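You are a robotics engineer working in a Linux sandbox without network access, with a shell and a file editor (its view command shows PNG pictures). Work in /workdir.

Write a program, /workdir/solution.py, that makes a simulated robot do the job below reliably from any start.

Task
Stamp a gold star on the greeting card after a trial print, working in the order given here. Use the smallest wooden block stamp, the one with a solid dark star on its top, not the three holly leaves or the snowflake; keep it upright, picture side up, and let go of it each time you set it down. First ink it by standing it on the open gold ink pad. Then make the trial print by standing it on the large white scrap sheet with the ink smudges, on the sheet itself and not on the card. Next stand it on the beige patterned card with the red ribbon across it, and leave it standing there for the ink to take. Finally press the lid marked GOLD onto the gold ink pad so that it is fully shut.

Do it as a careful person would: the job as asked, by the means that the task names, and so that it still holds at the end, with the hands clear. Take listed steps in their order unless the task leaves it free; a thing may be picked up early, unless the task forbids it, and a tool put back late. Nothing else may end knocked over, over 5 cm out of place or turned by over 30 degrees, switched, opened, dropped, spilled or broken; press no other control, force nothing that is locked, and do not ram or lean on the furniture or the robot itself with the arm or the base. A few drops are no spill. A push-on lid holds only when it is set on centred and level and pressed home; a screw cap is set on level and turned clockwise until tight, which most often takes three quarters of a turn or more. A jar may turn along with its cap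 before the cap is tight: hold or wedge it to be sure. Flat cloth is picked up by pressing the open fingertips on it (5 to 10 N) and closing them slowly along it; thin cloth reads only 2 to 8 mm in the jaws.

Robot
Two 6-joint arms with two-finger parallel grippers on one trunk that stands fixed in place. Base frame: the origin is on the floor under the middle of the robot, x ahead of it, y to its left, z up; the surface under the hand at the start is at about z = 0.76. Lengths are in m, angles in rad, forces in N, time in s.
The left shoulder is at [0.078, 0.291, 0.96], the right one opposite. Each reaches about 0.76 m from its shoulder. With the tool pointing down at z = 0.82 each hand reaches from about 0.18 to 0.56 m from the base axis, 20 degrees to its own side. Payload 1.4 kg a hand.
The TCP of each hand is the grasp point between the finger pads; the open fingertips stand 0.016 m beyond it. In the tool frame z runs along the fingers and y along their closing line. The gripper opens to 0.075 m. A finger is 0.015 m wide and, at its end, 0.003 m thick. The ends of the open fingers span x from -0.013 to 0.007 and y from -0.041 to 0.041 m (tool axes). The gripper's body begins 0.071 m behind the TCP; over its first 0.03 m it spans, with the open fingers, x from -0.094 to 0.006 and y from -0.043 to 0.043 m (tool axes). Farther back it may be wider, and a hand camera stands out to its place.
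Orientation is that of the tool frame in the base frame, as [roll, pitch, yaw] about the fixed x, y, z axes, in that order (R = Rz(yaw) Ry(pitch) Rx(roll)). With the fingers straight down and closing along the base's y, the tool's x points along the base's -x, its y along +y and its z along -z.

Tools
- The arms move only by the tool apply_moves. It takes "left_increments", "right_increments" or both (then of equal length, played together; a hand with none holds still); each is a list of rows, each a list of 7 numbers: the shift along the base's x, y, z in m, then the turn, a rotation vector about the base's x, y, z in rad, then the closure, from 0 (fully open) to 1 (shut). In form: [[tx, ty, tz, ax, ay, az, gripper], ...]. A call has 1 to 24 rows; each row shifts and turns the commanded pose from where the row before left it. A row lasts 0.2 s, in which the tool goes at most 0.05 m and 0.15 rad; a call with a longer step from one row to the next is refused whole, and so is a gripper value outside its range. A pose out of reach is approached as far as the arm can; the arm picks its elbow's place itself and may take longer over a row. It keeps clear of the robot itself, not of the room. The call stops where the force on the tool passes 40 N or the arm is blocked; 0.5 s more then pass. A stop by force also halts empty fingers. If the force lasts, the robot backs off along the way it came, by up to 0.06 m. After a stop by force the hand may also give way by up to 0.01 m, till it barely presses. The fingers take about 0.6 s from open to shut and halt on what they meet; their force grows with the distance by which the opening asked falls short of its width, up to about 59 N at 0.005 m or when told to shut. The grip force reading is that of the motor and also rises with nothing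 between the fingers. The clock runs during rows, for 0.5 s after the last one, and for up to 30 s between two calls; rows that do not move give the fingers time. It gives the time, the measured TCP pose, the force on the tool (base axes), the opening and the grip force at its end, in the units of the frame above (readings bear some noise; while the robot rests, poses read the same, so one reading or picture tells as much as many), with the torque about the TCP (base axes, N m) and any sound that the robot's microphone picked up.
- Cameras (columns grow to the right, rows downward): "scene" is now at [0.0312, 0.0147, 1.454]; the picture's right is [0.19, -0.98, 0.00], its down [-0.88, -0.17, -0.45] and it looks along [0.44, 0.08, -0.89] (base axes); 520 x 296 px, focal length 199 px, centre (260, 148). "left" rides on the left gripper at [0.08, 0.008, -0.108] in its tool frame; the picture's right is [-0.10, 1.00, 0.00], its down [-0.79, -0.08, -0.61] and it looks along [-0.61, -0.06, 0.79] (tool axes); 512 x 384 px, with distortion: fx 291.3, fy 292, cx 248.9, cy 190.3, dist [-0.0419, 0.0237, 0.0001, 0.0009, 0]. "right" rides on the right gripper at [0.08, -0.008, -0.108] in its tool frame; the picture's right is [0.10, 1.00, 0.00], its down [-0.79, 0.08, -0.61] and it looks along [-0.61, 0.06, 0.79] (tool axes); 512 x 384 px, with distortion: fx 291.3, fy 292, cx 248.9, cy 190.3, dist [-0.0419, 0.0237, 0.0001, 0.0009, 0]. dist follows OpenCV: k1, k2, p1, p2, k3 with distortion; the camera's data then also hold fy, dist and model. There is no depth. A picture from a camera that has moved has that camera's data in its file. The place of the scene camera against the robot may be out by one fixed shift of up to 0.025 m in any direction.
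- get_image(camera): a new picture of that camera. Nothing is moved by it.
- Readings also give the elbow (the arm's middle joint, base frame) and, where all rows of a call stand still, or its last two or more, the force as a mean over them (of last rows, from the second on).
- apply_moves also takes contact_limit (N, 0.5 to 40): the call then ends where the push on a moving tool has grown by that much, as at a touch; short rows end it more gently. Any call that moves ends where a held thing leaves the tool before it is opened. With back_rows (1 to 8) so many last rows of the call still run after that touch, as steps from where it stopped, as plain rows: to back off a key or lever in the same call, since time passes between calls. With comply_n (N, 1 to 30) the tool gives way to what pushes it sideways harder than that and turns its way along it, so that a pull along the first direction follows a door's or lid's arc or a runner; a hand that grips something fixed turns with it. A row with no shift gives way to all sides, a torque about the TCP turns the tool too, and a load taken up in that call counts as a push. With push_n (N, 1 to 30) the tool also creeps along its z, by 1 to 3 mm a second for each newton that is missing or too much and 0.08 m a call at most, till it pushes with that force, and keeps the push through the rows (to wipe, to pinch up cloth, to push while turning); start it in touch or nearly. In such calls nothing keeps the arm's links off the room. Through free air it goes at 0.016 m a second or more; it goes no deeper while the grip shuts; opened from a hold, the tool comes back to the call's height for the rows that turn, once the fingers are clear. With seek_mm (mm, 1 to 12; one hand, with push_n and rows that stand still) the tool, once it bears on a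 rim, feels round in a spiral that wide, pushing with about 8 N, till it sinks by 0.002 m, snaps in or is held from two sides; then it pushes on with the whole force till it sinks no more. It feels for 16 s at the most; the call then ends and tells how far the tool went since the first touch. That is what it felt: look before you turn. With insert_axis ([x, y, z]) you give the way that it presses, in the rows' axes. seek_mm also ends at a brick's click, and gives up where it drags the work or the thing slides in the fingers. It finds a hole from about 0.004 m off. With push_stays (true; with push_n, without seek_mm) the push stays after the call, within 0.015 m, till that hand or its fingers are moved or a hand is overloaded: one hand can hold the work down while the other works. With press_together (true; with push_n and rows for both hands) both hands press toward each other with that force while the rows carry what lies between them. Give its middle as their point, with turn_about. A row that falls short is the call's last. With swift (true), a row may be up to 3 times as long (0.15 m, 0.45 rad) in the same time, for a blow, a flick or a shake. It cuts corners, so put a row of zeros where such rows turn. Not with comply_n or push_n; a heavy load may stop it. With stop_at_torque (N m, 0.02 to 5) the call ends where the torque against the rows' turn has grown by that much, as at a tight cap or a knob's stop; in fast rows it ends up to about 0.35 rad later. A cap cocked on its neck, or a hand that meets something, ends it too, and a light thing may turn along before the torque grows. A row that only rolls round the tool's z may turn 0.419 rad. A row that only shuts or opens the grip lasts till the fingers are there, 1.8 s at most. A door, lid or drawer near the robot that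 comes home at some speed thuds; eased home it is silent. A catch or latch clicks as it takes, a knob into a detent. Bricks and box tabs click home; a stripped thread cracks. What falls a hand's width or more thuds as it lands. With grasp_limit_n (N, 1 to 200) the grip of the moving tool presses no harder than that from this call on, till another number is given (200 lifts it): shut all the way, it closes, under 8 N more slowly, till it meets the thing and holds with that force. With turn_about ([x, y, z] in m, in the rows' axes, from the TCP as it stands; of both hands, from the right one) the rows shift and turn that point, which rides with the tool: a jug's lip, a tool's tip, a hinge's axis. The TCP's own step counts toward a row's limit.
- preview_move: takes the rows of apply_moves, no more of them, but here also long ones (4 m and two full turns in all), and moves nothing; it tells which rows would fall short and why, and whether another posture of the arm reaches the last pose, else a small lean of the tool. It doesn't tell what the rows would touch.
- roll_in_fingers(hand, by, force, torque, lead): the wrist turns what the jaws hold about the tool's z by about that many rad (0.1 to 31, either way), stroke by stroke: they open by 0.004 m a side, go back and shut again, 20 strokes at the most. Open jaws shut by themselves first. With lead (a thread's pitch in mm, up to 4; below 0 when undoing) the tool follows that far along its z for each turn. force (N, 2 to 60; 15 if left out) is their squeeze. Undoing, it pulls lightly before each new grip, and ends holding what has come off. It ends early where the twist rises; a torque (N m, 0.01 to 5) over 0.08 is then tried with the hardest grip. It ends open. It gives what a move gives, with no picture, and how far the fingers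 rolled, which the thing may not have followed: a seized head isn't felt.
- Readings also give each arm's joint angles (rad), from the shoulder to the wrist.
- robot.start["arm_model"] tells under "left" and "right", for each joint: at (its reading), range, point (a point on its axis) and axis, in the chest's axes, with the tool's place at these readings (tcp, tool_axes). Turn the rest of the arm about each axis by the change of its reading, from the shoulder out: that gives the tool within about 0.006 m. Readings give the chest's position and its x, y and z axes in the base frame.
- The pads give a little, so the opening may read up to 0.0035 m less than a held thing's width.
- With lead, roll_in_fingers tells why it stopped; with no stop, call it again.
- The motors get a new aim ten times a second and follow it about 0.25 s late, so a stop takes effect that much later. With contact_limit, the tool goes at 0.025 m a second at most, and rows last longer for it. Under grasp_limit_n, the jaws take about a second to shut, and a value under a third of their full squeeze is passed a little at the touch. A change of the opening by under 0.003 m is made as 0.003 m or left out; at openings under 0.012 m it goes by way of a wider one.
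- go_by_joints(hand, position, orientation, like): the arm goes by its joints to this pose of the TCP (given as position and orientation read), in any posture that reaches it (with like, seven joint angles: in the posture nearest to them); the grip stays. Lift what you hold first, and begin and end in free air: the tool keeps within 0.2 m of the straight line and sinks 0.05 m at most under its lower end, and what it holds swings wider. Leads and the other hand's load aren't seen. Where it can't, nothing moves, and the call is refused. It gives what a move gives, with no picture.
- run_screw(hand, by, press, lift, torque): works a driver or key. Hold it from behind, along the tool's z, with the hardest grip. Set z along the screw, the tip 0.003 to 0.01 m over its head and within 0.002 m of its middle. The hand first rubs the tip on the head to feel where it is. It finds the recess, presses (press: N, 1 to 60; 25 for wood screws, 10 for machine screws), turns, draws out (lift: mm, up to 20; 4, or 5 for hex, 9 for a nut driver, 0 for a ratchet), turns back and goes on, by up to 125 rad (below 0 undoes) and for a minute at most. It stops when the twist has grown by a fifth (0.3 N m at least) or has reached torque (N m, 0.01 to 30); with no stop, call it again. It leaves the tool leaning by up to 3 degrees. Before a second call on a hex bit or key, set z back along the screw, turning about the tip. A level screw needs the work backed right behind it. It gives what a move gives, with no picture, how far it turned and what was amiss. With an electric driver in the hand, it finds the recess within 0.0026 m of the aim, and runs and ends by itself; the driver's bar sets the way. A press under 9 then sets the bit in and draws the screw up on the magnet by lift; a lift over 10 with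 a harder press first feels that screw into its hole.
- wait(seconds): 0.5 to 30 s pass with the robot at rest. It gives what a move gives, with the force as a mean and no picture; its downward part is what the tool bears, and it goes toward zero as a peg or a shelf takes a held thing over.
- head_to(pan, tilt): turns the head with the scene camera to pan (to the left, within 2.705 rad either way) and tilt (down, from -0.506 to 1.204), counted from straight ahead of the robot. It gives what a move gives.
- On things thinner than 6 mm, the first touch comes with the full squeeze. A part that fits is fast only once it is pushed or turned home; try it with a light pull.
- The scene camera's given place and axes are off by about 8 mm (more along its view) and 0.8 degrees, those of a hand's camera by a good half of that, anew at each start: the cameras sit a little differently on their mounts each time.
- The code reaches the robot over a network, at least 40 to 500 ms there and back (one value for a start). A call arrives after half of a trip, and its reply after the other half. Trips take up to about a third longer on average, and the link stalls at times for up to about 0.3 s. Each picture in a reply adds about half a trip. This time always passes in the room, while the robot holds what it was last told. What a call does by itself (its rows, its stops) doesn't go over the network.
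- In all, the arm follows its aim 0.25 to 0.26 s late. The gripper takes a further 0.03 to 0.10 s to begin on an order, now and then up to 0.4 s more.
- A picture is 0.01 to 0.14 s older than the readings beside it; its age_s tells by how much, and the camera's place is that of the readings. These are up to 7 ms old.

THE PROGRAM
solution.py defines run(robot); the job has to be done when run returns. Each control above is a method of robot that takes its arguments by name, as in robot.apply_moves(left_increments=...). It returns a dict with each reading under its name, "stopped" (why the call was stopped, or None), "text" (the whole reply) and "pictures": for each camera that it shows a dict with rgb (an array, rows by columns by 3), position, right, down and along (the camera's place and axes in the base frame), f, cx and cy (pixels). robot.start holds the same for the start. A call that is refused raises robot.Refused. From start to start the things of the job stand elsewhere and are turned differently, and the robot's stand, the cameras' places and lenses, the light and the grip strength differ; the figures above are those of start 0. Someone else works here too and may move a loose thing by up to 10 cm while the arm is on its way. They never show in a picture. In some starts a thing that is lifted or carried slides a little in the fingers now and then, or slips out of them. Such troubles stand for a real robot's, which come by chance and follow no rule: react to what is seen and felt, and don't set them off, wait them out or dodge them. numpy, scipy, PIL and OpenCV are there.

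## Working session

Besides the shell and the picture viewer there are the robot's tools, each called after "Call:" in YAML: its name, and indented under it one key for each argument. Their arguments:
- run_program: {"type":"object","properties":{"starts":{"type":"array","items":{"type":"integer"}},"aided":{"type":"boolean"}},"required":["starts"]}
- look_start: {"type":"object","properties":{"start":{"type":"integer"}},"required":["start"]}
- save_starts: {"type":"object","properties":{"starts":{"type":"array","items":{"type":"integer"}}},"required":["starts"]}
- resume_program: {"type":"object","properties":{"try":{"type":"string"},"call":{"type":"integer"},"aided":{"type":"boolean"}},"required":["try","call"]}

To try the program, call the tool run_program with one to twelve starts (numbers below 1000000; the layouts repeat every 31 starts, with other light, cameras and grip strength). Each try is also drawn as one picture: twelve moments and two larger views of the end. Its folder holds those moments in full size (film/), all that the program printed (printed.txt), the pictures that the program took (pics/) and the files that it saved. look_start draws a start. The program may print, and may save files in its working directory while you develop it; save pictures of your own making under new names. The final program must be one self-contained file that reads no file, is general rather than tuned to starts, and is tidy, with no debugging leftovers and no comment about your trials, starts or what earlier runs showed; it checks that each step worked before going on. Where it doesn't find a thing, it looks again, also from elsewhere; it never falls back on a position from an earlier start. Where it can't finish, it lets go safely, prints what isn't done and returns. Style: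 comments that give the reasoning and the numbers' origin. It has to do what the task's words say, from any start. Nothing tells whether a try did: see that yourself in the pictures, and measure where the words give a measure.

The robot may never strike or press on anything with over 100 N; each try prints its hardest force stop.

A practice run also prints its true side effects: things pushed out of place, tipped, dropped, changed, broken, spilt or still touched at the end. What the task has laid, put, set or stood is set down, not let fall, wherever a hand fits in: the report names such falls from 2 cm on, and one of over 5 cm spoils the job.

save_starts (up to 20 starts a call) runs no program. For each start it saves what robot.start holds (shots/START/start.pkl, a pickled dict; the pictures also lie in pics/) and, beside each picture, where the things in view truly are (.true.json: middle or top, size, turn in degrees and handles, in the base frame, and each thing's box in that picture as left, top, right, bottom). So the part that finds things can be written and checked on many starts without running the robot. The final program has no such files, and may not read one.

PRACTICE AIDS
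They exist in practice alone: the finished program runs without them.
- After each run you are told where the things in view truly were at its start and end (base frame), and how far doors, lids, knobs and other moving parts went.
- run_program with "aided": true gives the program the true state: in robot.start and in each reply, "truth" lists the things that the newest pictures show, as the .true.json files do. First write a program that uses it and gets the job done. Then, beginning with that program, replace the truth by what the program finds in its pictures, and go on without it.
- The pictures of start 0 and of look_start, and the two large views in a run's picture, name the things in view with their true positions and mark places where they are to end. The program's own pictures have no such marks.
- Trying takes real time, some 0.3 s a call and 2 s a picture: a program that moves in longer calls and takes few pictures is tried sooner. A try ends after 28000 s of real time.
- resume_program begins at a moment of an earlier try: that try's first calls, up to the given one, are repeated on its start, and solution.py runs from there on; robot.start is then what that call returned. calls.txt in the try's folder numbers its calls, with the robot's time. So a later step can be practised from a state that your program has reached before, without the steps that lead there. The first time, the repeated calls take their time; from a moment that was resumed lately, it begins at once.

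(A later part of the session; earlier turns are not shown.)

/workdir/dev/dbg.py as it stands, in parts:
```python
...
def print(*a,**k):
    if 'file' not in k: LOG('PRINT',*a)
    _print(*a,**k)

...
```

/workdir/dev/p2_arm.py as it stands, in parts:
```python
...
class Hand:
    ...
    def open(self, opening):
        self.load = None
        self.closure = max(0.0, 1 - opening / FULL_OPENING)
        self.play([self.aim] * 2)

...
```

```bash
cd /workdir; sed -n 270,530p dev/p3_job.py; cat dev/dbg.py
```

```text
        self.lift()

    def lift(self):
        hand = self.hand
        hand.rise(CARRY + apply(hand.pose, TIPS)[2] - (hand.pose @ hand.hold)[2, 3])

    def set_down(self, pose):
        hand = self.hand
        hand.glide(pose @ inv(hand.hold), 0.004)
        hand.land()
        hand.load.pose = hand.pose @ hand.hold
        hand.open(hand.load.grip_opening)
        hand.rise(0.08)

    def bring(self, place, grip):
        """Carry the load to just over its place, and give the pose in which it is to stand there."""
        hand = self.hand
        thing = hand.load
        yaw = grip.heading + yaw_of(hand.pose @ hand.hold) - heading_of(hand.pose)

        def aim():
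            return grip.peek(thing) @ self.seat(thing, place, yaw) @ inv(hand.hold)

        for _ in range(3):
            try:
                self.close_in(place, aim, TABLE_Z + CARRY - self.seat(thing, place, yaw)[2, 3], 0.008)
                # So low, the stamp's shadow would pass for something lying on the sheet.
                self.close_in(place, aim, thing.hover, 0.004, watch=place is not self.blank)
                return self.seat(thing, place, yaw)
            except OutOfSight:
                self.lift()
                self.look_round(place)
        raise Trouble(f"{place.name} keeps out of sight")

    def look_round(self, place):
        """Seek a place that has been moved by up to 10 cm, keeping the load low."""
        hand, middle = self.hand, self.hand.pose
        for ahead, aside in ((0, 0), (-0.06, 0), (-0.11, 0), (-0.04, 0.07), (-0.04, -0.07), (0.06, 0)):
            pose = shift(*turn(UP * heading_of(middle)) @ [ahead, aside, 0]) @ middle
            if hand.ease(pose) > 0.55:  # out of a stretch the load would dip
                hand.glide(pose, 0.012)
                if self.look(place):
                    return
        raise Trouble(f"{place.name} is no longer where it was")

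    def fetch(self, thing, place):
        """Look closely at both with the hand that will do it and take the thing. Gives the grip
        as it is to be at the place."""
        hand = self.hand
        for _ in range(3):
            if not (place is self.pad and self.lid_is_raised()):
                self.find(place, hand)
            self.find(thing, hand)
            taking, setting = self.plan(thing, place)
            hand = taking.hand
            if hand is self.hand and hand.gauged:
                break
        self.take(thing, taking)
        return setting

    def recover(self):
        """Get the hand empty and up: what it still holds goes back to where it stood."""
        hand = self.hand
        if hand.load and hand.holds():
            home = self.homes[hand.load]
            self.lift()
            hand.glide(raised(home, TABLE_Z + CARRY - home[2, 3]) @ inv(hand.hold), 0.012)
            self.set_down(home)
        elif hand.closure == 1.0:
            hand.open(max(hand.opening + 0.008, 0.02))
        hand.rise(0.08)

    # ------------------------------------------------------------ the stamp

    def stamp_is_on(self, place):
        """Look whether the stamp stands on its place, star up and clear of the place's edges."""
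        if not self.look(self.stamp):
            self.find(self.stamp, self.hand)
        if place is not self.blank and not self.look(place):
            self.find(place, self.hand)
        return bool(place.covers(self.stamp.pose[:3, 3], -0.02)) and tilt_of(self.stamp.pose) < 0.1

    def stand_stamp(self, place):
        grip = self.fetch(self.stamp, place)
        self.set_down(self.bring(place, grip))
        self.robot.wait(seconds=2)  # for the ink
        if not self.stamp_is_on(place):
            raise Trouble(f"the stamp doesn't stand on {place.name}")

    def keep_stamp_on_card(self):
        self.find(self.card, self.hand)
        if not self.stamp_is_on(self.card):
            self.stand_stamp(self.card)

    # ------------------------------------------------------------ the lid

    def lid_is_raised(self):
        """Whether it was last seen on the pad or partly so: over the pad's place, or else clearly
        off the table, as when both have been moved."""
        lid = self.lid
        return lid not in self.on_table and bool(self.pad.covers(lid.pose[:3, 3]) or lid.pose[2, 3] > TABLE_Z + 0.005)

    def lid_lies_square(self):
        """Whether easing can get it in. On the lip it tilts by up to 3 degrees and with a wall on
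        the sponge by 4; at 7 a corner hangs over the base, and it has to be lifted."""
        return self.lid_is_raised() and tilt_of(self.lid.pose) < 0.095

    def under_lid(self):
        """The pad's pose as the lid on it gives it; unpressed, the lid's rim lies 9 to 10 mm high."""
        return upright(self.lid.pose[:3, 3] - 0.0095 * UP, yaw_of(self.lid.pose))

    def lay_lid(self):
        """Lay the lid on the pad's lip; the last stretch is blind, as the lid hides the pad. In the
        very middle of its play the lid would catch before it is home, so it goes on 1.5 mm ahead."""
        grip = self.fetch(self.lid, self.pad)
        hand = self.hand
        self.on_table = [self.pad, self.card]
        seat = shift(*0.0015 * toward(grip.heading)) @ self.bring(self.pad, grip)
        for height in (self.lid.hover, 0.012, 0.009, 0.005):  # the lip stands 5 mm over the seat
            hand.glide(raised(seat, height) @ inv(hand.hold), 0.004)
        self.lid.pose = hand.pose @ hand.hold
        hand.open(FULL_OPENING)
        self.presses = 0
        return grip

    def pinch_lid(self, grip):
        """The lid has under 1 mm of play on the lip, less than the arm can aim. But lid and base
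        are equally wide, so a pinch round both squares them."""
        hand, lid = self.hand, self.lid
        # The base juts out under the lid's high side, so the fingers keep to that side. So slight
        # a tilt may be misread, and the second try takes the other one.
        aside = toward(grip.heading + np.pi / 2)
        aside *= np.sign(lid.pose[:3, 2] @ aside) * (0.0013 if self.presses == 1 else -0.0013)

        def aim():
            return shift(*aside) @ grip.on(lid, self.under_lid())

        self.close_in(lid, aim, 0.009, 0.0018)
        for _ in range(2):
            hand.glide(aim(), 0.004)
        hand.shut(10)
        hand.open(FULL_OPENING)

    def slide_lid(self, grip):
        """A lid that is off lengthwise hangs down at the end that juts out. Moved uphill by more
        than it can be off, it meets the lip with that end and falls in."""
        hand, lid = self.hand, self.lid
        ahead = toward(grip.heading)
        slope = lid.pose[:3, 2] @ ahead
        if abs(slope) > 0.018 or self.presses:  # half the least slope that it has on the lip
            self.close_in(lid, lambda: grip.on(lid, raised(self.under_lid(), 0.0105)), 0.0, 0.003)
            hand.shut(10)
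            goal = shift(*-0.007 * np.sign(slope) * ahead) @ raised(hand.pose, 0.0005)  # borne, not rubbed
            for _ in range(2):
                hand.glide(goal, 0.002)
            hand.open(FULL_OPENING)

    def press_lid(self):
        """Press it with the shut fingertips, as upright as the reach allows. A lid that is dragged
        to and fro in its play catches before it is home, so the tips come down on a slant across
        it and hold it against the lip: on the near side, since they also tend that way."""
        hand, lid = self.hand, self.lid
        hand.rise(0.06)
        if not (self.look(lid) and self.lid_lies_square()):
            raise Trouble(f"{lid.name} doesn't lie square on the pad")
        bearing = hand.arm.bearing(lid.pose)
        across = toward(yaw_of(lid.pose) + np.pi / 2)
        drift = -0.018 * np.sign(across @ toward(bearing)) * across

        def aim():
            return stance(apply(lid.pose, [0, 0, lid.height + corner_drop(lean)]) - drift / 2, bearing, lean)

        for lean in np.arange(0, 0.65, 0.05):
            if min(hand.ease(raised(aim(), up)) for up in (0.0, 0.05)) > 0.7:
                break
        hand.shut(25)
        self.close_in(lid, aim, 0.04, 0.008)
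        self.close_in(lid, aim, 0.018, 0.004)
        hand.sink(apply(aim(), TIPS)[2] + 0.003)
        hand.press(26, drift)  # push fits take 6 to 30 N; at 33 the arm stops as blocked
        hand.rise(0.07)

    def shut_pad(self):
        if any(hand.snaps for hand in self.hands):
            return
        self.find(self.lid, self.right)  # from the left its glossy label glares
        if self.lid_lies_square() and self.presses < 3:
            self.pad.pose = self.under_lid()
            grip = self.plan(self.lid, self.pad)[0]
            self.approach(self.lid, grip)
        else:
            grip = self.lay_lid()
            if not (self.look(self.lid) and self.lid_lies_square()):
                raise Trouble(f"{self.lid.name} doesn't lie square on the pad")
        self.pinch_lid(grip)
        self.slide_lid(grip)
        self.presses += 1
        self.press_lid()
        if not self.hand.snaps:
            raise Trouble(f"{self.lid.name} didn't snap home")

    # ------------------------------------------------------------ the whole

    def prepare(self):
        for hand in self.hands:
            first = View(self.robot.start["pictures"][hand.side])
            hand.rise(HIGH)
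            hand.swing_to(0.0)
            mount = find_mount([first, hand.view()], hand.mount)
            hand.mount = hand.mount if mount is None else mount
        self.left.park()

    def withdraw(self):
        for hand in self.hands:
            hand.park()
            hand.open(FULL_OPENING)

    def attempt(self, step, *arguments):
        self.failed.clear()
        last = None
        for _ in range(ATTEMPTS):
            self.grip = None
            try:
                self.recover()
                return step(*arguments)
            except Trouble as trouble:
                print(f"Beginning again: {trouble}.")
                self.hand.gauged = False  # a wrong gauge may be the cause
                # A thing that is lost twice running is likely in glare from that side.
                if self.grip and (isinstance(trouble, OutOfReach) or type(trouble) is last is OutOfSight):
                    self.failed.append(self.grip)
                last = type(trouble)
        raise Defeat("it went wrong too often")


def run(robot):
    job = Job(robot)
    steps = [("ready the hands", job.prepare),
             ("ink the stamp", job.stand_stamp, job.pad),
             ("make the trial print", job.stand_stamp, job.blank),
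             ("stamp the card", job.stand_stamp, job.card),
             ("shut the ink pad", job.shut_pad),
             ("see that the stamp is still on the card", job.keep_stamp_on_card)]
    try:
        while steps:
            job.attempt(*steps[0][1:])
            steps.pop(0)
        print("Done: the stamp stands on the card and the ink pad is shut.")
    except Defeat as defeat:
        print(f"Giving up, as {defeat}. Not done: {', '.join(step[0] for step in steps)}.")
    try:
        job.attempt(job.withdraw)
    except Defeat:
        print("The hands could not be withdrawn.")


# ======== dev only
np.set_printoptions(precision=1,suppress=True,linewidth=200)
class Spy:
    def __init__(s,robot):
        s.r=robot;s.start=robot.start;s.Refused=robot.Refused;s.n=0;s.truth={};s.log=[];s.upd(robot.start)
    def upd(s,r):
        for t in r.get('truth',[]) or []: s.truth[t['name']]=t
    def __getattr__(s,k):
        f=getattr(s.r,k)
        def g(**kw):
            r=f(**kw);s.n+=1;s.upd(r)
            if k!='get_image':
                extra=[l for l in r['text'].split('\n') if not l.startswith(('t:','left_','right_','chest','head','right joints','left joints'))]
                opts={a:b for a,b in kw.items() if 'increments' not in a}
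                side='left' if 'left_increments' in kw else 'right'
                if extra or opts or VERB: LOG('   #%d t=%.1f'%(s.n,r['t']),opts,np.array(r[side+'_position'])*1000,r[side+'_ft_force'],r[side+'_width'],extra)
            return r
        return g
VERB=False
_f=open('log.txt','w')
def LOG(*a):
    print(*a,file=_f);_f.flush()
def P(p): return None if p is None else '[%.1f %.1f %.1f y%.1f t%.1f]'%(*(p[:3,3]*1000-[0,0,760]),np.degrees(yaw_of(p)),np.degrees(tilt_of(p)))
def _wrap(cls,name,fmt):
    f=getattr(cls,name)
    def g(self,*a,**k):
        try: r=f(self,*a,**k)
        except Exception as e:
            if name in('look',): LOG('  ',name,'RAISES',e)
            raise
        m=fmt(self,r,*a,**k)
        if m: LOG(m)
        return r
    setattr(cls,name,g)
def _look(j,r,*w):
    h=j.hand;tp=apply(h.pose,TIPS)*1000-[0,0,760]
    return ' #%d %s tips %s h%.0f sag %s d%.1f %s %s %s'%(j.robot.n,h.side[0],tp,np.degrees(heading_of(h.pose)),np.degrees(h.sag[:2]),h.drop*1000,'OK' if r else 'MISS',
        ' '.join('%s %s q%s'%(type(t).__name__,P(t.pose),np.round(np.array(getattr(t,'quality',()),float),2).tolist()) for t in w),
        'load %s hold %s q%s'%(P(h.load.pose),h.hold[:3,3]*1000,np.round(np.array(h.load.quality,float),2).tolist()) if h.load else '')
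_wrap(Job,'look',_look)
_wrap(Job,'plan',lambda j,r,t,p:'PLAN %s -> %s: %s lean %.2f take %.0f set %.0f fwd %.3f'%(t.name,p.name,r[0].hand.side,r[0].lean,np.degrees(r[0].heading),np.degrees(r[1].heading),r[0].forward))
_wrap(Job,'close_in',lambda j,r,t,a,h,tol,**k:'  closed in %.3f off %s'%(h,(apply(raised(a(),h),TIPS)-apply(j.hand.pose,TIPS))*1000))
_print=print
def print(*a,**k):
    if 'file' not in k: LOG('PRINT',*a)
    _print(*a,**k)

def rel(j):
    T=j.robot.truth
    if 'gold ink pad lid' not in T or 'gold ink pad' not in T: return ''
    l,p=T['gold ink pad lid'],T['gold ink pad']
    d=turn(UP*-heading_of(j.hand.pose))@(np.array(l['centre'])-p['centre'])*1000
    return 'TRUE lid-pad %s dyaw %.0f tilt %s z %s pad %s %s'%(d[:2],wrap(l['yaw']-p['yaw'],180),l['tilt'],l['foot_top_z'],p['centre'][:2],p['yaw'])
_wrap(Job,'look',lambda j,r,*w:'        '+rel(j) if j.lid in w and j.lid not in j.on_table and j.robot.truth else None)
_wrap(Hand,'sink',lambda h,r,z:'  sunk to %.1f of %.1f'%(apply(h.pose,TIPS)[2]*1000-760,z*1000-760))
for _n in ('lay_lid','pinch_lid','slide_lid','press_lid','recover','set_down'): _wrap(Job,_n,lambda j,r,*a,_n=_n:'DONE '+_n)
_wrap(Job,'stamp_is_on',lambda j,r,p:'STAMP ON %s %s rel %s'%(p.name,r,P(raised(inv(p.pose)@j.stamp.pose,0.76))))

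import pickle
_sf=open('states.pkl','wb')
_look0=Job.look
def _look1(j,*w):
    h=j.hand;T=dict(stamp=j.stamp,pad=j.pad,lid=j.lid,card=j.card,blank=j.blank);N={id(v):k for k,v in T.items()}
    st=dict(n=j.robot.n+1,side=h.side,read=h.read,sag=h.sag,drop=h.drop,lag=h.lag,mount=h.mount,gauged=h.gauged,opening=h.opening,load=N.get(id(h.load)),hold=None if h.hold is None else h.hold.copy(),
        poses={k:v.pose for k,v in T.items()},on_table=[N[id(t)] for t in j.on_table],wanted=[N[id(t)] for t in w])
    st['ok']=None
    try:
        st['ok']=_look0(j,*w);return st['ok']
    finally:
        st['after']={k:v.pose for k,v in T.items()};st['truth']=dict(j.robot.truth);st['hold2']=h.hold;pickle.dump(st,_sf);_sf.flush()
Job.look=_look1
_run=run
def run(robot):
    pickle.dump({k:v for k,v in robot.start.items()},open('start.pkl','wb'))
    _run(Spy(robot))
_wrap(Hand,'land',lambda h,r:'  landed foot z %.1f'%((h.pose@h.hold)[2,3]*1000-760))
def _fin(j,r):
    if j.robot.truth:
        j.robot.get_image(camera=j.hand.side);return 'FINAL '+rel(j)
_wrap(Job,'press_lid',_fin)
_sl=Job.slide_lid
def _sl1(j,g):
    LOG('SLOPE %.3f side %.3f'%(j.lid.pose[:3,2]@toward(g.heading),j.lid.pose[:3,2]@toward(g.heading+np.pi/2)));n=j.robot.n
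    _sl(j,g)
    if j.robot.n>n: LOG('SLID')
Job.slide_lid=_sl1
```

```bash
cd /workdir; sed -n 1,300p dev/p1_vision.py
```

```text
"""Ink the star stamp, make a trial print, stamp the card and shut the gold ink pad.

The arms' readings are off by millimetres and degrees, so all fine work is done relative to
the hand cameras: each thing is a small model of known size that is fitted to a picture, which
gives its place and also how the hand truly stands over the table. Every step starts from a
fresh look and ends with one. Lengths are in m and angles in rad unless a name says otherwise.
"""
import copy
import itertools
from typing import NamedTuple

import cv2
import numpy as np
from scipy.spatial.transform import Rotation

TABLE_Z = 0.76  # from the task; the cameras measure the hand's height over it anew
UP = np.array([0.0, 0.0, 1.0])
inv = np.linalg.inv


# ---------------------------------------------------------------- frames

def turn(vector):
    return cv2.Rodrigues(np.array(vector, float))[0]


def turn_of(matrix):
    return Rotation.from_matrix(matrix).as_rotvec()


def frame(matrix=np.eye(3), place=(0, 0, 0)):
    pose = np.eye(4)
    pose[:3, :3], pose[:3, 3] = matrix, place
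    return pose


def shift(x, y, z):
    return frame(place=(x, y, z))


def upright(place, yaw):
    return frame(turn(UP * yaw), place)


def apply(pose, points):
    return np.asarray(points) @ pose[:3, :3].T + pose[:3, 3]


def wrap(angle, period=2 * np.pi):
    return (angle + period / 2) % period - period / 2


def yaw_of(pose):
    return np.arctan2(pose[1, 0] - pose[0, 1], pose[0, 0] + pose[1, 1])


def toward(heading):
    return np.array([np.cos(heading), np.sin(heading), 0.0])


def apart(a, b):
    """Level distance between two poses."""
    return np.linalg.norm(a[:2, 3] - b[:2, 3])


def grid(half_x, half_y, cell, z=0.0):
    """Points of a level patch, as rows (y) by columns (x) by 3."""
    x, y = np.meshgrid(*(np.arange(-round(h / cell), round(h / cell) + 1) * cell
                         for h in (half_x, half_y)))
    return np.stack([x, y, np.full_like(x, z)], -1)


# ---------------------------------------------------------------- pictures

RED, GREEN, BLUE = np.eye(3, dtype=np.float32)

# One open finger in the tool frame (x, y, z). The tip is as the task gives it, the rest is
# read off the hand pictures. First its outline near the tip, then the corners of its root.
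FINGER_OUTLINE = np.array([[0.007, 0.0445, -0.0115], [0.007, 0.0403, 0.0157],
                           [0.007, 0.0375, 0.0157], [-0.004, 0.0375, 0.0157],
                           [-0.013, 0.0375, 0.0045]])
FINGER_ROOT = np.array([[0.007, 0.061, -0.036], [0.007, 0.064, -0.066], [-0.047, 0.0375, -0.04]])
MIRROR = np.array([1, -1, 1])
FULL_OPENING = 0.075


class View:
    """A hand camera's picture with a mask of the pixels that the gripper leaves free."""

    def __init__(self, picture):
        self.rgb = cv2.GaussianBlur(picture["rgb"].astype(np.float32), (0, 0), 0.6)
        self.focal = np.array([picture["f"], picture["fy"]])
        self.centre = np.array([picture["cx"], picture["cy"]])
        self.dist = picture["dist"]
        self.free = np.zeros(self.rgb.shape[:2], np.float32)
        self.free[2:280, 2:-2] = 1  # the gripper's body fills the rows below

    def pixels(self, points):
        """Project points given in the camera's frame; the lens model is good to 55 degrees."""
        ray = np.clip(points[..., :2] / np.maximum(points[..., 2:], 1e-3), -1.5, 1.5)
        r2 = (ray ** 2).sum(-1, keepdims=True)
        k1, k2, p1, p2 = self.dist[:4]
        tangential = 2 * ray[..., :1] * ray[..., 1:] * [p1, p2] + (r2 + 2 * ray ** 2) * [p2, p1]
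        return self.centre + self.focal * (ray * (1 + k1 * r2 + k2 * r2 ** 2) + tangential)

    def read(self, pixels):
        """Colours at these pixels, and whether each is in plain view."""
        pixels = pixels.astype(np.float32)
        return (cv2.remap(self.rgb, pixels, None, cv2.INTER_CUBIC),
                cv2.remap(self.free, pixels, None, cv2.INTER_NEAREST) > 0)

    def patch(self, pose, points):
        return self.read(self.pixels(apply(pose, points)))

    def without(self, pose, corners):
        """This view less what a convex body in this pose hides."""
        view = copy.copy(self)
        view.free = self.free.copy()
        hull = cv2.convexHull(np.round(self.pixels(apply(pose, corners))).astype(np.int32))
        cv2.fillConvexPoly(view.free, hull, 0)
        cv2.polylines(view.free, [hull], True, 0, 4)
        return view

    def without_fingers(self, mount, opening):
        finger = np.vstack([FINGER_OUTLINE, FINGER_ROOT]) - [0, (FULL_OPENING - opening) / 2, 0]
        return self.without(inv(mount), finger).without(inv(mount), finger * MIRROR)


# ---------------------------------------------------------------- fitting a model to a picture

def improve(pose, misfit, prior, scale, steps):
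    """Gauss-Newton steps on a pose; misfits well over `scale` count less (Cauchy weights)."""
    sizes = np.array([1e-4] * 3 + [3e-3] * 3)
    nudges = [frame(turn(d[3:]), d[:3]) for d in np.diag(sizes)]
    for _ in range(steps):
        weight = 1 / np.sqrt(1 + (misfit(pose) / scale) ** 2)
        here, *nudged = (np.r_[misfit(p) * weight, prior(p)]
                         for p in [pose] + [pose @ nudge for nudge in nudges])
        slopes = (np.array(nudged) - here).T / sizes
        # The damping keeps a direction that the picture leaves open from running away.
        damping = np.diag([1 / 0.02] * 3 + [1 / 0.3] * 3) ** 2
        step = -np.linalg.solve(slopes.T @ slopes + damping, slopes.T @ here)
        pose = pose @ frame(turn(step[3:]), step[:3])
    return pose


def edge(start, end, colour, spacing=0.0025, margin=0.003, either=False):
    """Rows of (point, direction, colour, either) along a straight edge. The picture is higher in
    `colour` on the edge's left, as seen from the camera; with `either`, on one of its sides."""
    start, end = np.array(start, float), np.array(end, float)
    length = np.linalg.norm(end - start)
    along = np.linspace(margin, length - margin, max(2, int(length / spacing)))[:, None]
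    direction = (end - start) / length
    return np.array([[*point, *direction, *colour, either] for point in start + along * direction])


def sides(half_x, half_y, z, x=0.0):
    """A level rectangle's sides as (start, end), anticlockwise from above."""
    corners = np.array([[x + half_x, -half_y, z], [x + half_x, half_y, z],
                        [x - half_x, half_y, z], [x - half_x, -half_y, z]])
    return [corners[[i, (i + 1) % 4]] for i in range(4)]


def slant(side, eye):
    """Tangent of the angle under which the eye sees the wall under a side; below 0, hidden."""
    outward = np.cross(side[1] - side[0], UP)
    sight = eye - side[0]
    return sight @ outward / np.linalg.norm(outward) / sight[2]


def fit_edges(view, pose, edges, prior, reaches):
    """Move a model (pose in the camera's frame) onto the picture's edges, searching `reaches`
    pixels to either side in turn. Gives the pose, the share of the edges in view that were
    met within a pixel or 0.6 mm, and the share that is in view."""
    for reach in reaches:
        rows = edges(inv(pose)[:3, 3])
        points, colours, either = rows[:, :3], rows[:, 6:9], rows[:, 9:] > 0
        at = view.pixels(apply(pose, points))
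        along = view.pixels(apply(pose, points + 1e-4 * rows[:, 3:6])) - at
        along /= np.linalg.norm(along, axis=1, keepdims=True) + 1e-12
        left = np.c_[along[:, 1], -along[:, 0]]
        offsets = np.arange(-reach - 1, reach + 1.1, 0.5)
        line = at[:, None] + offsets[:, None] * left[:, None]
        rgb, free = zip(*(view.read(line + k * along[:, None]) for k in (-1.3, 0, 1.3)))
        profile = np.einsum("nkc,nc->nk", np.mean(rgb, 0), colours)
        free = np.all(free, 0)
        rise = (profile[:, 2:] - profile[:, :-2]) * (free[:, 2:] & free[:, :-2])
        rise = np.where(either, np.abs(rise), rise)
        seen = free[:, np.abs(offsets) <= 2].all(1)
        best = np.argmax(rise[:, 1:-1], 1) + 1
        before, peak, after = (rise[np.arange(len(best)), best + k] for k in (-1, 0, 1))
        fraction = 0.5 * (before - after) / np.minimum(before - 2 * peak + after, -1e-6)
        target = at + left * (offsets[best + 1] + 0.5 * np.clip(fraction, -1, 1))[:, None]
        # A rise of 4 grey levels a pixel stands clear of the cameras' grain.
        found = seen & (peak > 4) & (peak >= np.maximum(before, after))

        def misfit(p):
            return ((view.pixels(apply(p, points)) - target) * left).sum(1) * found

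        pose = improve(pose, misfit, prior, max(0.5, reach / 4), 3)
    met = found & (np.abs(misfit(pose)) < max(1, 0.0006 * view.focal[0] / np.linalg.norm(pose[:3, 3])))
    return pose, met.sum() / max(seen.sum(), 1), seen.mean()


def standardised(values):
    return (values - values.mean()) / (values.std() + 1e-6)


def likeness(a, b):
    return float(np.mean(standardised(a) * standardised(b))) if len(a) > 20 else 0.0


def within(points, half_x, half_y, x=0.0, y=0.0):
    return (np.abs(points[..., 0] - x) < half_x) & (np.abs(points[..., 1] - y) < half_y)


def tint(rgb, white):
    """Saturation and hue of a colour against a white in the same light. The hue is 0 for red,
    about 0.4 for brown and 0.7 for gold; glare pales a colour but leaves its hue."""
    red, green, blue = np.median(rgb, 0) / np.maximum(np.median(white, 0), 1)
    return (red - blue) / max(red, 1e-3), (green - blue) / max(red - blue, 1e-3)


# ---------------------------------------------------------------- the things

class Thing:
    """A box-like thing. Its frame has the origin in the middle of its foot, z up. Sizes are the
    things' own; the artwork on them was measured in pictures rectified to their tops."""
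    cell = 0.002       # grain of the coarse search
    rim = 0.008        # width of the surroundings that belong to its look
    period = np.pi     # turn after which the drawing repeats
    colour = BLUE      # blue parts white from gold, wood and the table best

    def __init__(self):
        self.pose = None  # where it was last seen, in the base frame

    def share_in(self, view, pose):
        return view.patch(pose, grid(*self.half, 0.004, self.height))[1].mean()

    def top(self, view, pose):
        """The points of its top that are in view, and their colours."""
        points = grid(*self.half, 0.001, self.height)
        rgb, free = view.patch(pose, points)
        return points[free], rgb[free]

    def corners(self):
        return np.array([[x * self.half[0], y * self.half[1], z * self.height]
                         for x in (-1, 1) for y in (-1, 1) for z in (0, 1)])

    def covers(self, place, margin=0.0):
        if self.pose is None:
            return np.zeros(np.shape(place)[:-1], bool)
        return within(apply(inv(self.pose), place), self.half[0] + margin, self.half[1] + margin)

    def guesses(self, view, camera, foot):
        """Likely poses, best first: the picture is laid flat onto the plane of the thing's top
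        and its drawing is correlated with that in steps of 9 degrees."""
        ahead = camera[:3, 2] * [1, 1, 0]
        over = camera[2, 3] - foot - self.height
        middle = camera[:3, 3] - over * UP + 0.7 * over * ahead / np.linalg.norm(ahead)
        span = 1.1 * over + self.half[0]
        plane = grid(span, span, self.cell) + middle
        rgb, free = view.patch(inv(camera), plane)
        free = free.astype(np.float32)
        image = (rgb @ self.colour - 100) * free
        reach = np.hypot(*self.half) + self.rim
        window = grid(reach, reach, self.cell)
        best, best_yaw = np.full(free.shape, -1.0), np.zeros(free.shape)

        def summed(values, kernel):
            return cv2.filter2D(values, -1, kernel.astype(np.float32), borderType=cv2.BORDER_CONSTANT)

        for yaw in np.arange(0, self.period - 0.01, np.radians(9)):
            points = window @ turn(UP * yaw)
            mask = within(points, self.half[0] + self.rim, self.half[1] + self.rim)
            drawn = cv2.GaussianBlur(self.drawing(points), (0, 0), 1.0) * mask
            count = summed(free, mask) + 1e-3
            image_sum, drawn_sum = summed(image, mask), summed(free, drawn)
            spread = (np.maximum(summed(image ** 2, mask) - image_sum ** 2 / count, 9 * count)
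                      * np.maximum(summed(free, drawn ** 2) - drawn_sum ** 2 / count, 1e-3 * count))
            score = (summed(image, drawn) - image_sum * drawn_sum / count) / np.sqrt(spread)
            score[count < 0.6 * mask.sum()] = -1
            best_yaw[score > best] = yaw
            best = np.maximum(best, score)
        for _ in range(4):
            row, column = np.unravel_index(np.argmax(best), best.shape)
            if best[row, column] < 0.45:
                return
            yield upright([*plane[row, column, :2], foot], best_yaw[row, column])
            cv2.circle(best, (int(column), int(row)), int(min(self.half) / self.cell), -1, -1)

    def fit(self, view, pose, prior, expected):
        """The pose that the picture gives near this one, or None if it isn't this thing. A narrow
        search comes first, since a wide one may catch on a neighbour's edge. Less is asked of a
        thing that is `expected` there, and it is sought up to 15 mm round: so far the readings
        drift over a longer move."""
        wide = (14, 9, 6, 4, 2.5, 2)
        starts = [(pose, (5, 3, 2, 2)), (pose, wide)]
        if expected:
            starts += [(pose @ shift(*0.009 * toward(angle)), wide) for angle in np.arange(6) * np.pi / 3]
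```

```bash
cd /workdir; sed -n 300,570p dev/p1_vision.py
```

```text
            starts += [(pose @ shift(*0.009 * toward(angle)), wide) for angle in np.arange(6) * np.pi / 3]
        best, best_met = None, 0.7 if expected else 0.78
        for start, reaches in starts:
            fitted, met, seen = fit_edges(view, start, self.edges, prior, reaches)
            if best is None: self.quality = (met, seen)
            if met > best_met + 0.08 * (best is not None) and seen > (0.18 if expected else 0.55):
                self.quality = (met, seen)
                if self.shows(view, fitted, sure=expected and met > 0.9):
                    best, best_met = fitted, met
            if best_met > 0.85:
                break
        return best


class Lid(Thing):
    name = "the GOLD lid"
    half, height = (0.048, 0.034), 0.012
    period = 2 * np.pi
    # Taken across its 68 mm (the 96 don't fit), with the fingertips down on the table; by choice
    # a little behind its middle, which leaves the camera more room to see past it.
    grip_period, grip_height, grip_opening = np.pi, 0.002, FULL_OPENING
    grip_places = (0.01, 0.025, 0.0)
    grip_doubt = 0.004             # how far the picture may correct its place in the fingers
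    hover = 0.026                  # over its seat for the last look: well clear of the sponge
    band = (0.011, 0.028, -0.031)  # half sizes and middle of the label's gold band
    dot = 0.006                    # radius of the white dot in that band
    stems = (0.0157, 0.0267)       # x of the upright strokes of L and D

    def from_dot(self, points):
        return np.hypot(points[..., 0] - self.band[2], points[..., 1])

    def drawing(self, points):
        gold = within(points, *self.band) & (self.from_dot(points) > self.dot)
        lettering = within(points, 0.026, 0.006, 0.011, 0.0055)
        return np.select([gold, lettering, within(points, *self.half)], [0.1, 0.6, 1.0], 0.3)

    def edges(self, eye):
        rows = [edge(*side, -BLUE) for side in sides(*self.band[:2], self.height, self.band[2])]
        # Where a grey wall shows beside the top, neither of its two edges is dependable.
        rows += [edge(*side, BLUE, either=True) for side in sides(*self.half, self.height)
                 if slant(side, eye) < 0.03]
        if np.linalg.norm(eye) < 0.22:  # near enough to make out a stroke of 2.5 mm
            for x in self.stems:
                rows += [edge(*(side + [0, 0.006, 0]), -BLUE, 0.001, 0.0)
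                         for side in sides(0.0012, 0.0035, self.height, x)[::2]]
        for angle in np.linspace(0, 2 * np.pi, 12, endpoint=False):
            c, s = np.cos(angle), np.sin(angle)
            rows.append([[self.band[2] + self.dot * c, self.dot * s, self.height, -s, c, 0, *BLUE, False]])
        return np.vstack(rows)

    def shows(self, view, pose, sure):
        """The RED and BROWN lids bear the same label: the band's hue tells them apart. Glare may
        wash it out, which is let pass where the place and the edges make it `sure`."""
        points, rgb = self.top(view, pose)
        gold = within(points, 0.009, 0.026, self.band[2]) & (self.from_dot(points) > 0.008)
        white = self.from_dot(points) < 0.004
        if gold.sum() < 100 or white.sum() < 10:
            return False
        saturation, hue = tint(rgb[gold], rgb[white])
        self.quality += (saturation, hue)
        return (saturation > 0.06 and 0.54 < hue < 0.95) or (sure and saturation < 0.3)


class Pad(Thing):
    name = "the gold ink pad"
    half, height = (0.048, 0.034), 0.0155
    ledge, lip = 0.007, 0.012   # heights of the base, where the lid seats, and of the lip inside it
    sponge = (0.040, 0.026)
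    colour = 0.8 * RED - 1.2 * BLUE  # high on gold, low on the white base in light or shade
    rim = 0.002

    def drawing(self, points):
        return within(points, *self.sponge).astype(float)

    def outline(self, eye):
        """The sponge's outline: a wall's foot if it is seen, else its top. All corners are
        rounded by about a millimetre, which moves the outlines in."""
        return [side * [1, 1, 0] + (self.lip + 0.0003) * UP if slant(side, eye) > 0 else side
                for side in sides(*self.sponge, self.height - 0.001)]

    def edges(self, eye):
        rows = []
        for inner, outer in zip(self.outline(eye), sides(*self.half, self.ledge - 0.001)):
            rows.append(edge(*inner, self.colour))
            if slant(outer, eye) > 0:
                outer[:, 2] = 0.0017
            # Seen very flat, the sponge hides the white base behind it; from close by, the foot
            # of the base's wall fades into its shadow.
            if slant(inner, eye) > -0.65 and (slant(outer, eye) < 0.1 or np.linalg.norm(eye) > 0.2):
                rows.append(edge(*outer, 1.2 * BLUE - 0.4 * RED, 0.004, 0.005))
        return np.vstack(rows)

    def shows(self, view, pose, sure):
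        """A gold sponge, unlike the blue and green pads, inside a paler rim. The colour has to
        change right at the outline, else the fit has caught on the shadow of the lip. Sheen makes
        it uneven, which is let pass where the place and the edges make it `sure`."""
        def redness(rgb):
            return np.log((rgb @ RED + 5).clip(1) / (rgb @ BLUE + 5).clip(1))

        points, rgb = self.top(view, pose)
        ink, rim = within(points, 0.037, 0.023), ~within(points, 0.042, 0.028)
        if ink.sum() < 60 or rim.sum() < 100:
            return False
        saturation, hue = tint(rgb[ink], rgb[rim][redness(rgb[rim]) <= np.median(redness(rgb[rim]))])
        score = likeness(redness(rgb[ink | rim]), ink[ink | rim].astype(float))
        rows = np.vstack([edge(*side, RED) for side in self.outline(inv(pose)[:3, 3])])
        inward = np.cross(UP, rows[:, None, 3:6]) * [[-0.012], [0.012]] * np.linalg.norm(pose[:3, 3])  # 3.5 px
        across, free = view.patch(pose, rows[:, None, :3] + inward)
        sharp = np.sum(free.all(1) & (np.diff(redness(across))[:, 0] > 0.15)) / max(free.all(1).sum(), 1)
        palest, middling = np.percentile(redness(rgb[ink]), [8, 50])  # a fit too wide takes in white
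        self.quality += (saturation, hue, score, sharp, palest / middling)
        even = score > 0.7 and palest > 0.6 * middling
        return saturation > 0.2 and 0.4 < hue < 0.95 and sharp > 0.7 and (even or sure)


class Card(Thing):
    name = "the card"
    half, height = (0.059, 0.061), 0.001
    colour = RED - GREEN  # only its ribbon is red
    ribbon = 0.0095       # half width; it runs along x through the middle

    def drawing(self, points):
        return within(points, self.half[0], self.ribbon).astype(float)

    def edges(self, eye):
        return np.vstack([edge(*side, -BLUE, 0.004) for side in sides(*self.half, self.height)])

    def shows(self, view, pose, sure):
        points, rgb = self.top(view, pose)
        score = likeness(rgb @ self.colour, self.drawing(points))
        self.quality += (score,)
        return score > (0.4 if sure else 0.6)


class Stamp(Thing):
    name = "the star stamp"
    half, height = (0.016, 0.016), 0.024
    cell, rim = 0.001, -0.003  # only the picture on it looks the same on any ground
    period = 2 * np.pi / 5
    colour = RED
    # Taken by the upper half, clear of the ink; 8 mm of room a side keeps off its neighbours.
    grip_period, grip_height, grip_opening = np.pi / 2, 0.009, 0.048
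    grip_places = (0.0,)
    grip_doubt = 0.0003        # in the hand's shadow its distance is too vague to go by
    hover = 0.014
    star_y = -0.0009           # the star's middle lies this far off the block's

    def drawing(self, points):
        """A solid star with an outline round it, on pale paper."""
        x, y = points[..., 0], points[..., 1] - self.star_y
        angle = np.abs(wrap(np.arctan2(x, y), 2 * np.pi / 5))
        # The radius of the points of the star on whose edge this place lies.
        size = np.hypot(x, y) * (np.cos(angle) + 2.6 * np.sin(angle))
        return 1.0 - ((size < 0.00785) | ((size > 0.01075) & (size < 0.0129)))

    def edges(self, eye):
        return np.vstack([edge(*side, RED, 0.002, 0.002) for side in sides(*self.half, self.height)])

    def squareness(self, view, pose):
        """How plainly the block's square outline shows in this pose, on any ground."""
        rows = self.edges(None)
        outward = np.cross(rows[:, 3:6], UP)
        rgb, free = view.patch(pose, rows[:, None, :3] + outward[:, None] * [[-0.0035], [-0.001], [0.0012]])
        steps = np.diff(np.log(np.maximum(rgb, 1) + 10), axis=1)
        return np.mean(np.minimum(np.linalg.norm(steps, axis=2), 0.35).sum(1)[free.all(1)])

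    def match(self, view, pose, prior, blur):
        """Fit the drawn star to the picture, both blurred by `blur`; gives the pose and how alike they are."""
        points = grid(*self.half, 0.0002, self.height)
        ends = np.float32([[0, 0], [0, 1], [1, 1], [1, 0]]) * (len(points) - 1)
        corners = points[ends[:, 1].astype(int), ends[:, 0].astype(int)]
        outline = view.pixels(apply(pose, corners))
        low = np.clip(outline.min(0), 0, None).astype(int)
        window = np.s_[low[1]:int(outline[:, 1].max()), low[0]:int(outline[:, 0].max())]
        size = view.free[window].shape[::-1]
        if min(size) < 10 or outline.max(0).min() < 0:
            return pose, 0.0
        pixel = np.linalg.norm(pose[:3, 3]) / view.focal[0]

        def pictured(art, p):
            warp = cv2.getPerspectiveTransform(ends, np.float32(view.pixels(apply(p, corners)) - low))
            return cv2.warpPerspective(np.float32(art), warp, size, borderMode=cv2.BORDER_REPLICATE)

        disc = pictured(np.hypot(points[..., 0], points[..., 1] - self.star_y) < 0.012, pose) > 0.5
        mask = np.float32(disc) * view.free[window]
        if mask.sum() < 0.7 * cv2.contourArea(np.float32(outline)) * np.pi * (0.012 / 0.032) ** 2:
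            return pose, 0.0

        def blurred(image, sigma):
            total, weight = (cv2.GaussianBlur(i, (0, 0), sigma)[mask > 0] for i in (image * mask, mask))
            return total / weight

        def detail(image, sigma):
            return standardised(blurred(image, sigma) - blurred(image, 0.005 / pixel))  # less the shadows

        steepness = max((inv(pose)[2, 3] - self.height) / np.linalg.norm(pose[:3, 3]), 0.2)
        art = cv2.GaussianBlur(self.drawing(points), (0, 0), 0.35 * pixel / steepness / 0.0002)
        seen = detail(view.rgb[window] @ self.colour, blur / pixel)

        def misfit(p, lens):
            return detail(pictured(art, p), np.hypot(blur / pixel, lens)) - seen

        # The cameras differ in sharpness, and a wrong blur would pass for a wrong distance.
        lens = min(np.arange(0.4, 1.3, 0.1), key=lambda lens: np.mean(misfit(pose, lens) ** 2))
        # Neighbouring pixels err alike, so each counts for little against the prior.
        pose = improve(pose, lambda p: misfit(p, lens) * 0.2, prior, 0.33, 4)
        return pose, 1 - np.mean(misfit(pose, lens) ** 2) / 2

    def fit(self, view, pose, prior, expected):
        """The star is too fine for edges, so its picture is matched as a whole, coarse to fine."""
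        for blur in (0.002, 0.001, 0.0003):
            pose, score = self.match(view, pose, prior, blur)
        self.quality = (score,)
        if score < 0.65:
            return None
        # The star fits five ways; the block's outline tells which is meant.
        star = shift(0, self.star_y, 0)
        ways = [pose @ star @ upright((0, 0, 0), k * self.period) @ inv(star) for k in range(5)]
        pose = max(ways, key=lambda way: self.squareness(view, way) - 0.01 * np.linalg.norm(prior(way)))
        pose, score = self.match(view, pose, prior, 0.0003)
        self.quality = (score, self.squareness(view, pose))
        return pose if score > (0.72 if expected else 0.85) and self.squareness(view, pose) > 0.2 else None


class Blank(Thing):
    """A place on the scrap sheet with room for the stamp. It is told by colour, not by a shape."""
    name = "a free place on the scrap sheet"
    half, height = (0.03, 0.03), 0.0
    cell = 0.002

    def survey(self, view, camera, middle, others):
        """For the table round `middle`: its points, the room from each to anything that is seen
        not to be paper, and the share of its surroundings that is seen to be paper."""
        points = grid(0.22, 0.22, self.cell) + [*middle[:2], TABLE_Z]
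        rgb, free = view.patch(inv(camera), points)
        taken = np.any([thing.covers(points, 0.003) for thing in others], 0)
        # Blue over red is 0.9 to 1.25 on the sheet, by the light and the camera, and a third
        # less on the table and the card.
        blueness = (rgb @ BLUE) / (rgb @ RED).clip(1)
        pale = free & ~taken & (rgb @ BLUE > 35) & (blueness < 1.4)
        white = np.percentile(blueness[pale], 90) if pale.any() else 0.0
        paper = pale & (blueness > 0.82 * white) & (white > 0.88)
        # Specks, such as the core of a held stamp's shadow, don't count.
        other = cv2.morphologyEx(np.uint8(taken | free & ~paper), cv2.MORPH_OPEN, np.ones((5, 5), np.uint8))
        room = cv2.distanceTransform(1 - other, cv2.DIST_L2, 5)
        size = 2 * round(self.half[0] / self.cell) + 1
        return points, room * self.cell, cv2.blur(paper.astype(np.float32), (size, size))


def find_mount(views, nominal):
    """The camera's true place on the gripper (it is some mm and half a degree off the given
    one), from the outlines of the open fingertips. The fingers are dark in every picture, so
    the brightest of several pictures shows them against a light ground. None if they don't show."""
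    view = views[0]
    view.rgb = np.max([v.rgb for v in views], 0)
    darker = -np.ones(3) / 3
    outlines = (FINGER_OUTLINE, (FINGER_OUTLINE * MIRROR)[::-1])
    rows = np.vstack([edge(a, b, darker, 0.0007, 0.0007)
                      for outline in outlines for a, b in zip(outline, outline[1:])])

    def prior(pose):
        off = inv(nominal) @ inv(pose)
        return np.r_[off[:3, 3] / 0.005, turn_of(off[:3, :3]) / 0.003]

    fits = [fit_edges(view, shift(x, y, 0) @ inv(nominal), lambda eye: rows, prior, (14, 8, 4, 2, 2))
            for x in (-0.004, 0, 0.004) for y in (-0.004, 0, 0.004)]
    pose, met, _ = max(fits, key=lambda fit: fit[1])
    find_mount.met = met
    return inv(pose) if met > 0.7 else None
```

```bash
cd /workdir; ls runs | tail -12; cat dev/sm.sh dev/lg.sh; dev/lg.sh runs/039_*20* 'PRINT|PLAN|DONE|reach|stopp' 220 | tail -50
```

```text
038_start17
038_start18
038_start19
038_start7
039_start19
039_start20
039_start21
039_start23
039_start25
039_start26
039_start27
039_start28
#!/bin/bash
# short summary of runs
for r in "$@"; do echo "== $r"; python3 - $r <<'P'
import sys,re
L=open(sys.argv[1]+'/log.txt').read().split('\n');want=False;land=[];on=[]
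for l in L:
    if l.startswith(('DONE lay_lid','DONE slide_lid')): want=l[5:8]
    if 'TRUE' in l and want and not l.startswith('FINAL'): print('  ',want,l.strip()[13:].split(' pad')[0]);want=False
    if 'landed' in l: land.append(l.split()[-1])
    if l.startswith('STAMP ON'): on.append(l.split(' rel ')[0].split()[-1][0]+l.split(' rel ')[1].split(' y')[0]+']')
    if re.search("PRINT|FINAL|SLOPE|SLID",l): print('  ',l.split(' pad [')[0][:150])
    elif l.startswith("   #") and not l.endswith("[]"): print('  ',l.strip()[:230])
print('   landed',*land,'on',*on)
P
done
#!/bin/bash
# usage: lg.sh rundir [from-pattern] [width]
grep -A2000 -m1 "${2:-.}" $1/log.txt | grep -v grasp_limit | sed -e 's/ sag \[[^]]*\] d[-0-9.]*//' | cut -c1-${3:-150}
```

```bash
cd /workdir; cat dev/t_plan.py; python3 - <<'E'
import pickle,numpy as np
L=pickle.load(open('dev/layouts.pkl','rb'))
import collections
d=collections.defaultdict(list)
for k,v in L.items():
    it = v.values() if isinstance(v,dict) else v
    for t in it:
        if 'centre' in t and 'foot_top_z' in t:
            d[t['name']].append([*t['centre'][:2],t['foot_top_z'][1]-0.76])
for n,a in d.items():
    a=np.array(a);print(n,len(a),a.min(0).round(3),a.max(0).round(3))
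E
```

```text
exec(open('dev/rp.py').read())
Ls=pickle.load(open('dev/layouts.pkl','rb'))
for s in range(31):
    T=Ls[s];r=types.SimpleNamespace(start=pickle.load(open(f'shots/{s}/start.pkl','rb')));j=Job(r)
    def pose(n): t=T[n];return upright([*t['centre'][:2],TABLE_Z],np.radians(t['yaw']))
    j.pad.pose=pose('gold ink pad')
    sh=np.array(T['scrap card sheet']['centre'][:2])
    j.lid.pose=pose('gold ink pad lid') if 'gold ink pad lid' in T else upright([*(sh+[-0.034,-0.216]),TABLE_Z],np.pi/2)
    j.stamp.pose=pose('star stamp') if 'star stamp' in T else None
    out='%2d'%s
    for th in (j.lid,j.stamp):
        if th.pose is None: continue
        try: a,b=j.plan(th,j.pad)
        except Trouble as e: out+=' '+str(e);continue
        h=a.hand;seat=j.seat(th,j.pad,b.heading)
        e=[min(h.ease(g.on(th,p)),h.ease(g.peek(th)@raised(g.on(th,p),0.045))) for g,p in((a,th.pose),(b,seat))]
        out+=' | %s %s lean %.2f fwd %.2f ease %s'%(type(th).__name__,h.side[0],a.lean,a.forward,np.array(e))
    print(out,'pad',P(j.pad.pose))
star stamp 31 [ 0.331 -0.236  0.024] [ 0.603 -0.097  0.024]
gold ink pad 31 [ 0.422 -0.184  0.015] [ 0.557 -0.011  0.015]
scrap card sheet 31 [0.354 0.096 0.   ] [0.454 0.196 0.   ]
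acetate card front 31 [0.355 0.131 0.001] [0.455 0.232 0.001]
brown ink pad lid 25 [ 0.3   -0.465  0.019] [ 0.4   -0.365  0.019]
brown ink pad 22 [ 0.3   -0.465  0.015] [ 0.4   -0.365  0.015]
embossing machine 9 [ 0.475 -0.645  0.177] [ 0.575 -0.545  0.177]
red ink pad lid 31 [ 0.285 -0.37   0.019] [ 0.385 -0.27   0.019]
red ink pad 29 [ 0.285 -0.37   0.015] [ 0.385 -0.27   0.015]
navy eraser block 28 [0.307 0.32  0.016] [0.407 0.42  0.016]
white foam tape roll 28 [0.336 0.331 0.028] [0.436 0.431 0.028]
gold ink pad lid 26 [ 0.32  -0.12   0.012] [ 0.42  -0.02   0.012]
gold border sticker 29 [0.497 0.134 0.001] [0.597 0.234 0.001]
grey sanding block 23 [0.419 0.32  0.025] [0.519 0.42  0.025]
stamping platform 5 [ 0.52  -0.34   0.025] [ 0.57  -0.24   0.025]
greeting cling stamp 6 [ 0.525 -0.34   0.018] [ 0.575 -0.24   0.018]
gem sticker sheet 22 [0.515 0.138 0.001] [0.615 0.238 0.001]
clear plastic tray 16 [0.38  0.337 0.031] [0.48  0.437 0.031]
black foam stamping mat 10 [0.395 0.335 0.016] [0.495 0.435 0.016]
square stamp block 5 [ 0.56  -0.115  0.013] [ 0.61  -0.015  0.013]
snowflake stamp 5 [ 0.565 -0.2    0.024] [ 0.615 -0.1    0.024]
holly stamp 7 [ 0.54  -0.02   0.024] [0.64  0.08  0.024]
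pearl sticker sheet 16 [0.5   0.207 0.001] [0.6   0.308 0.001]
```

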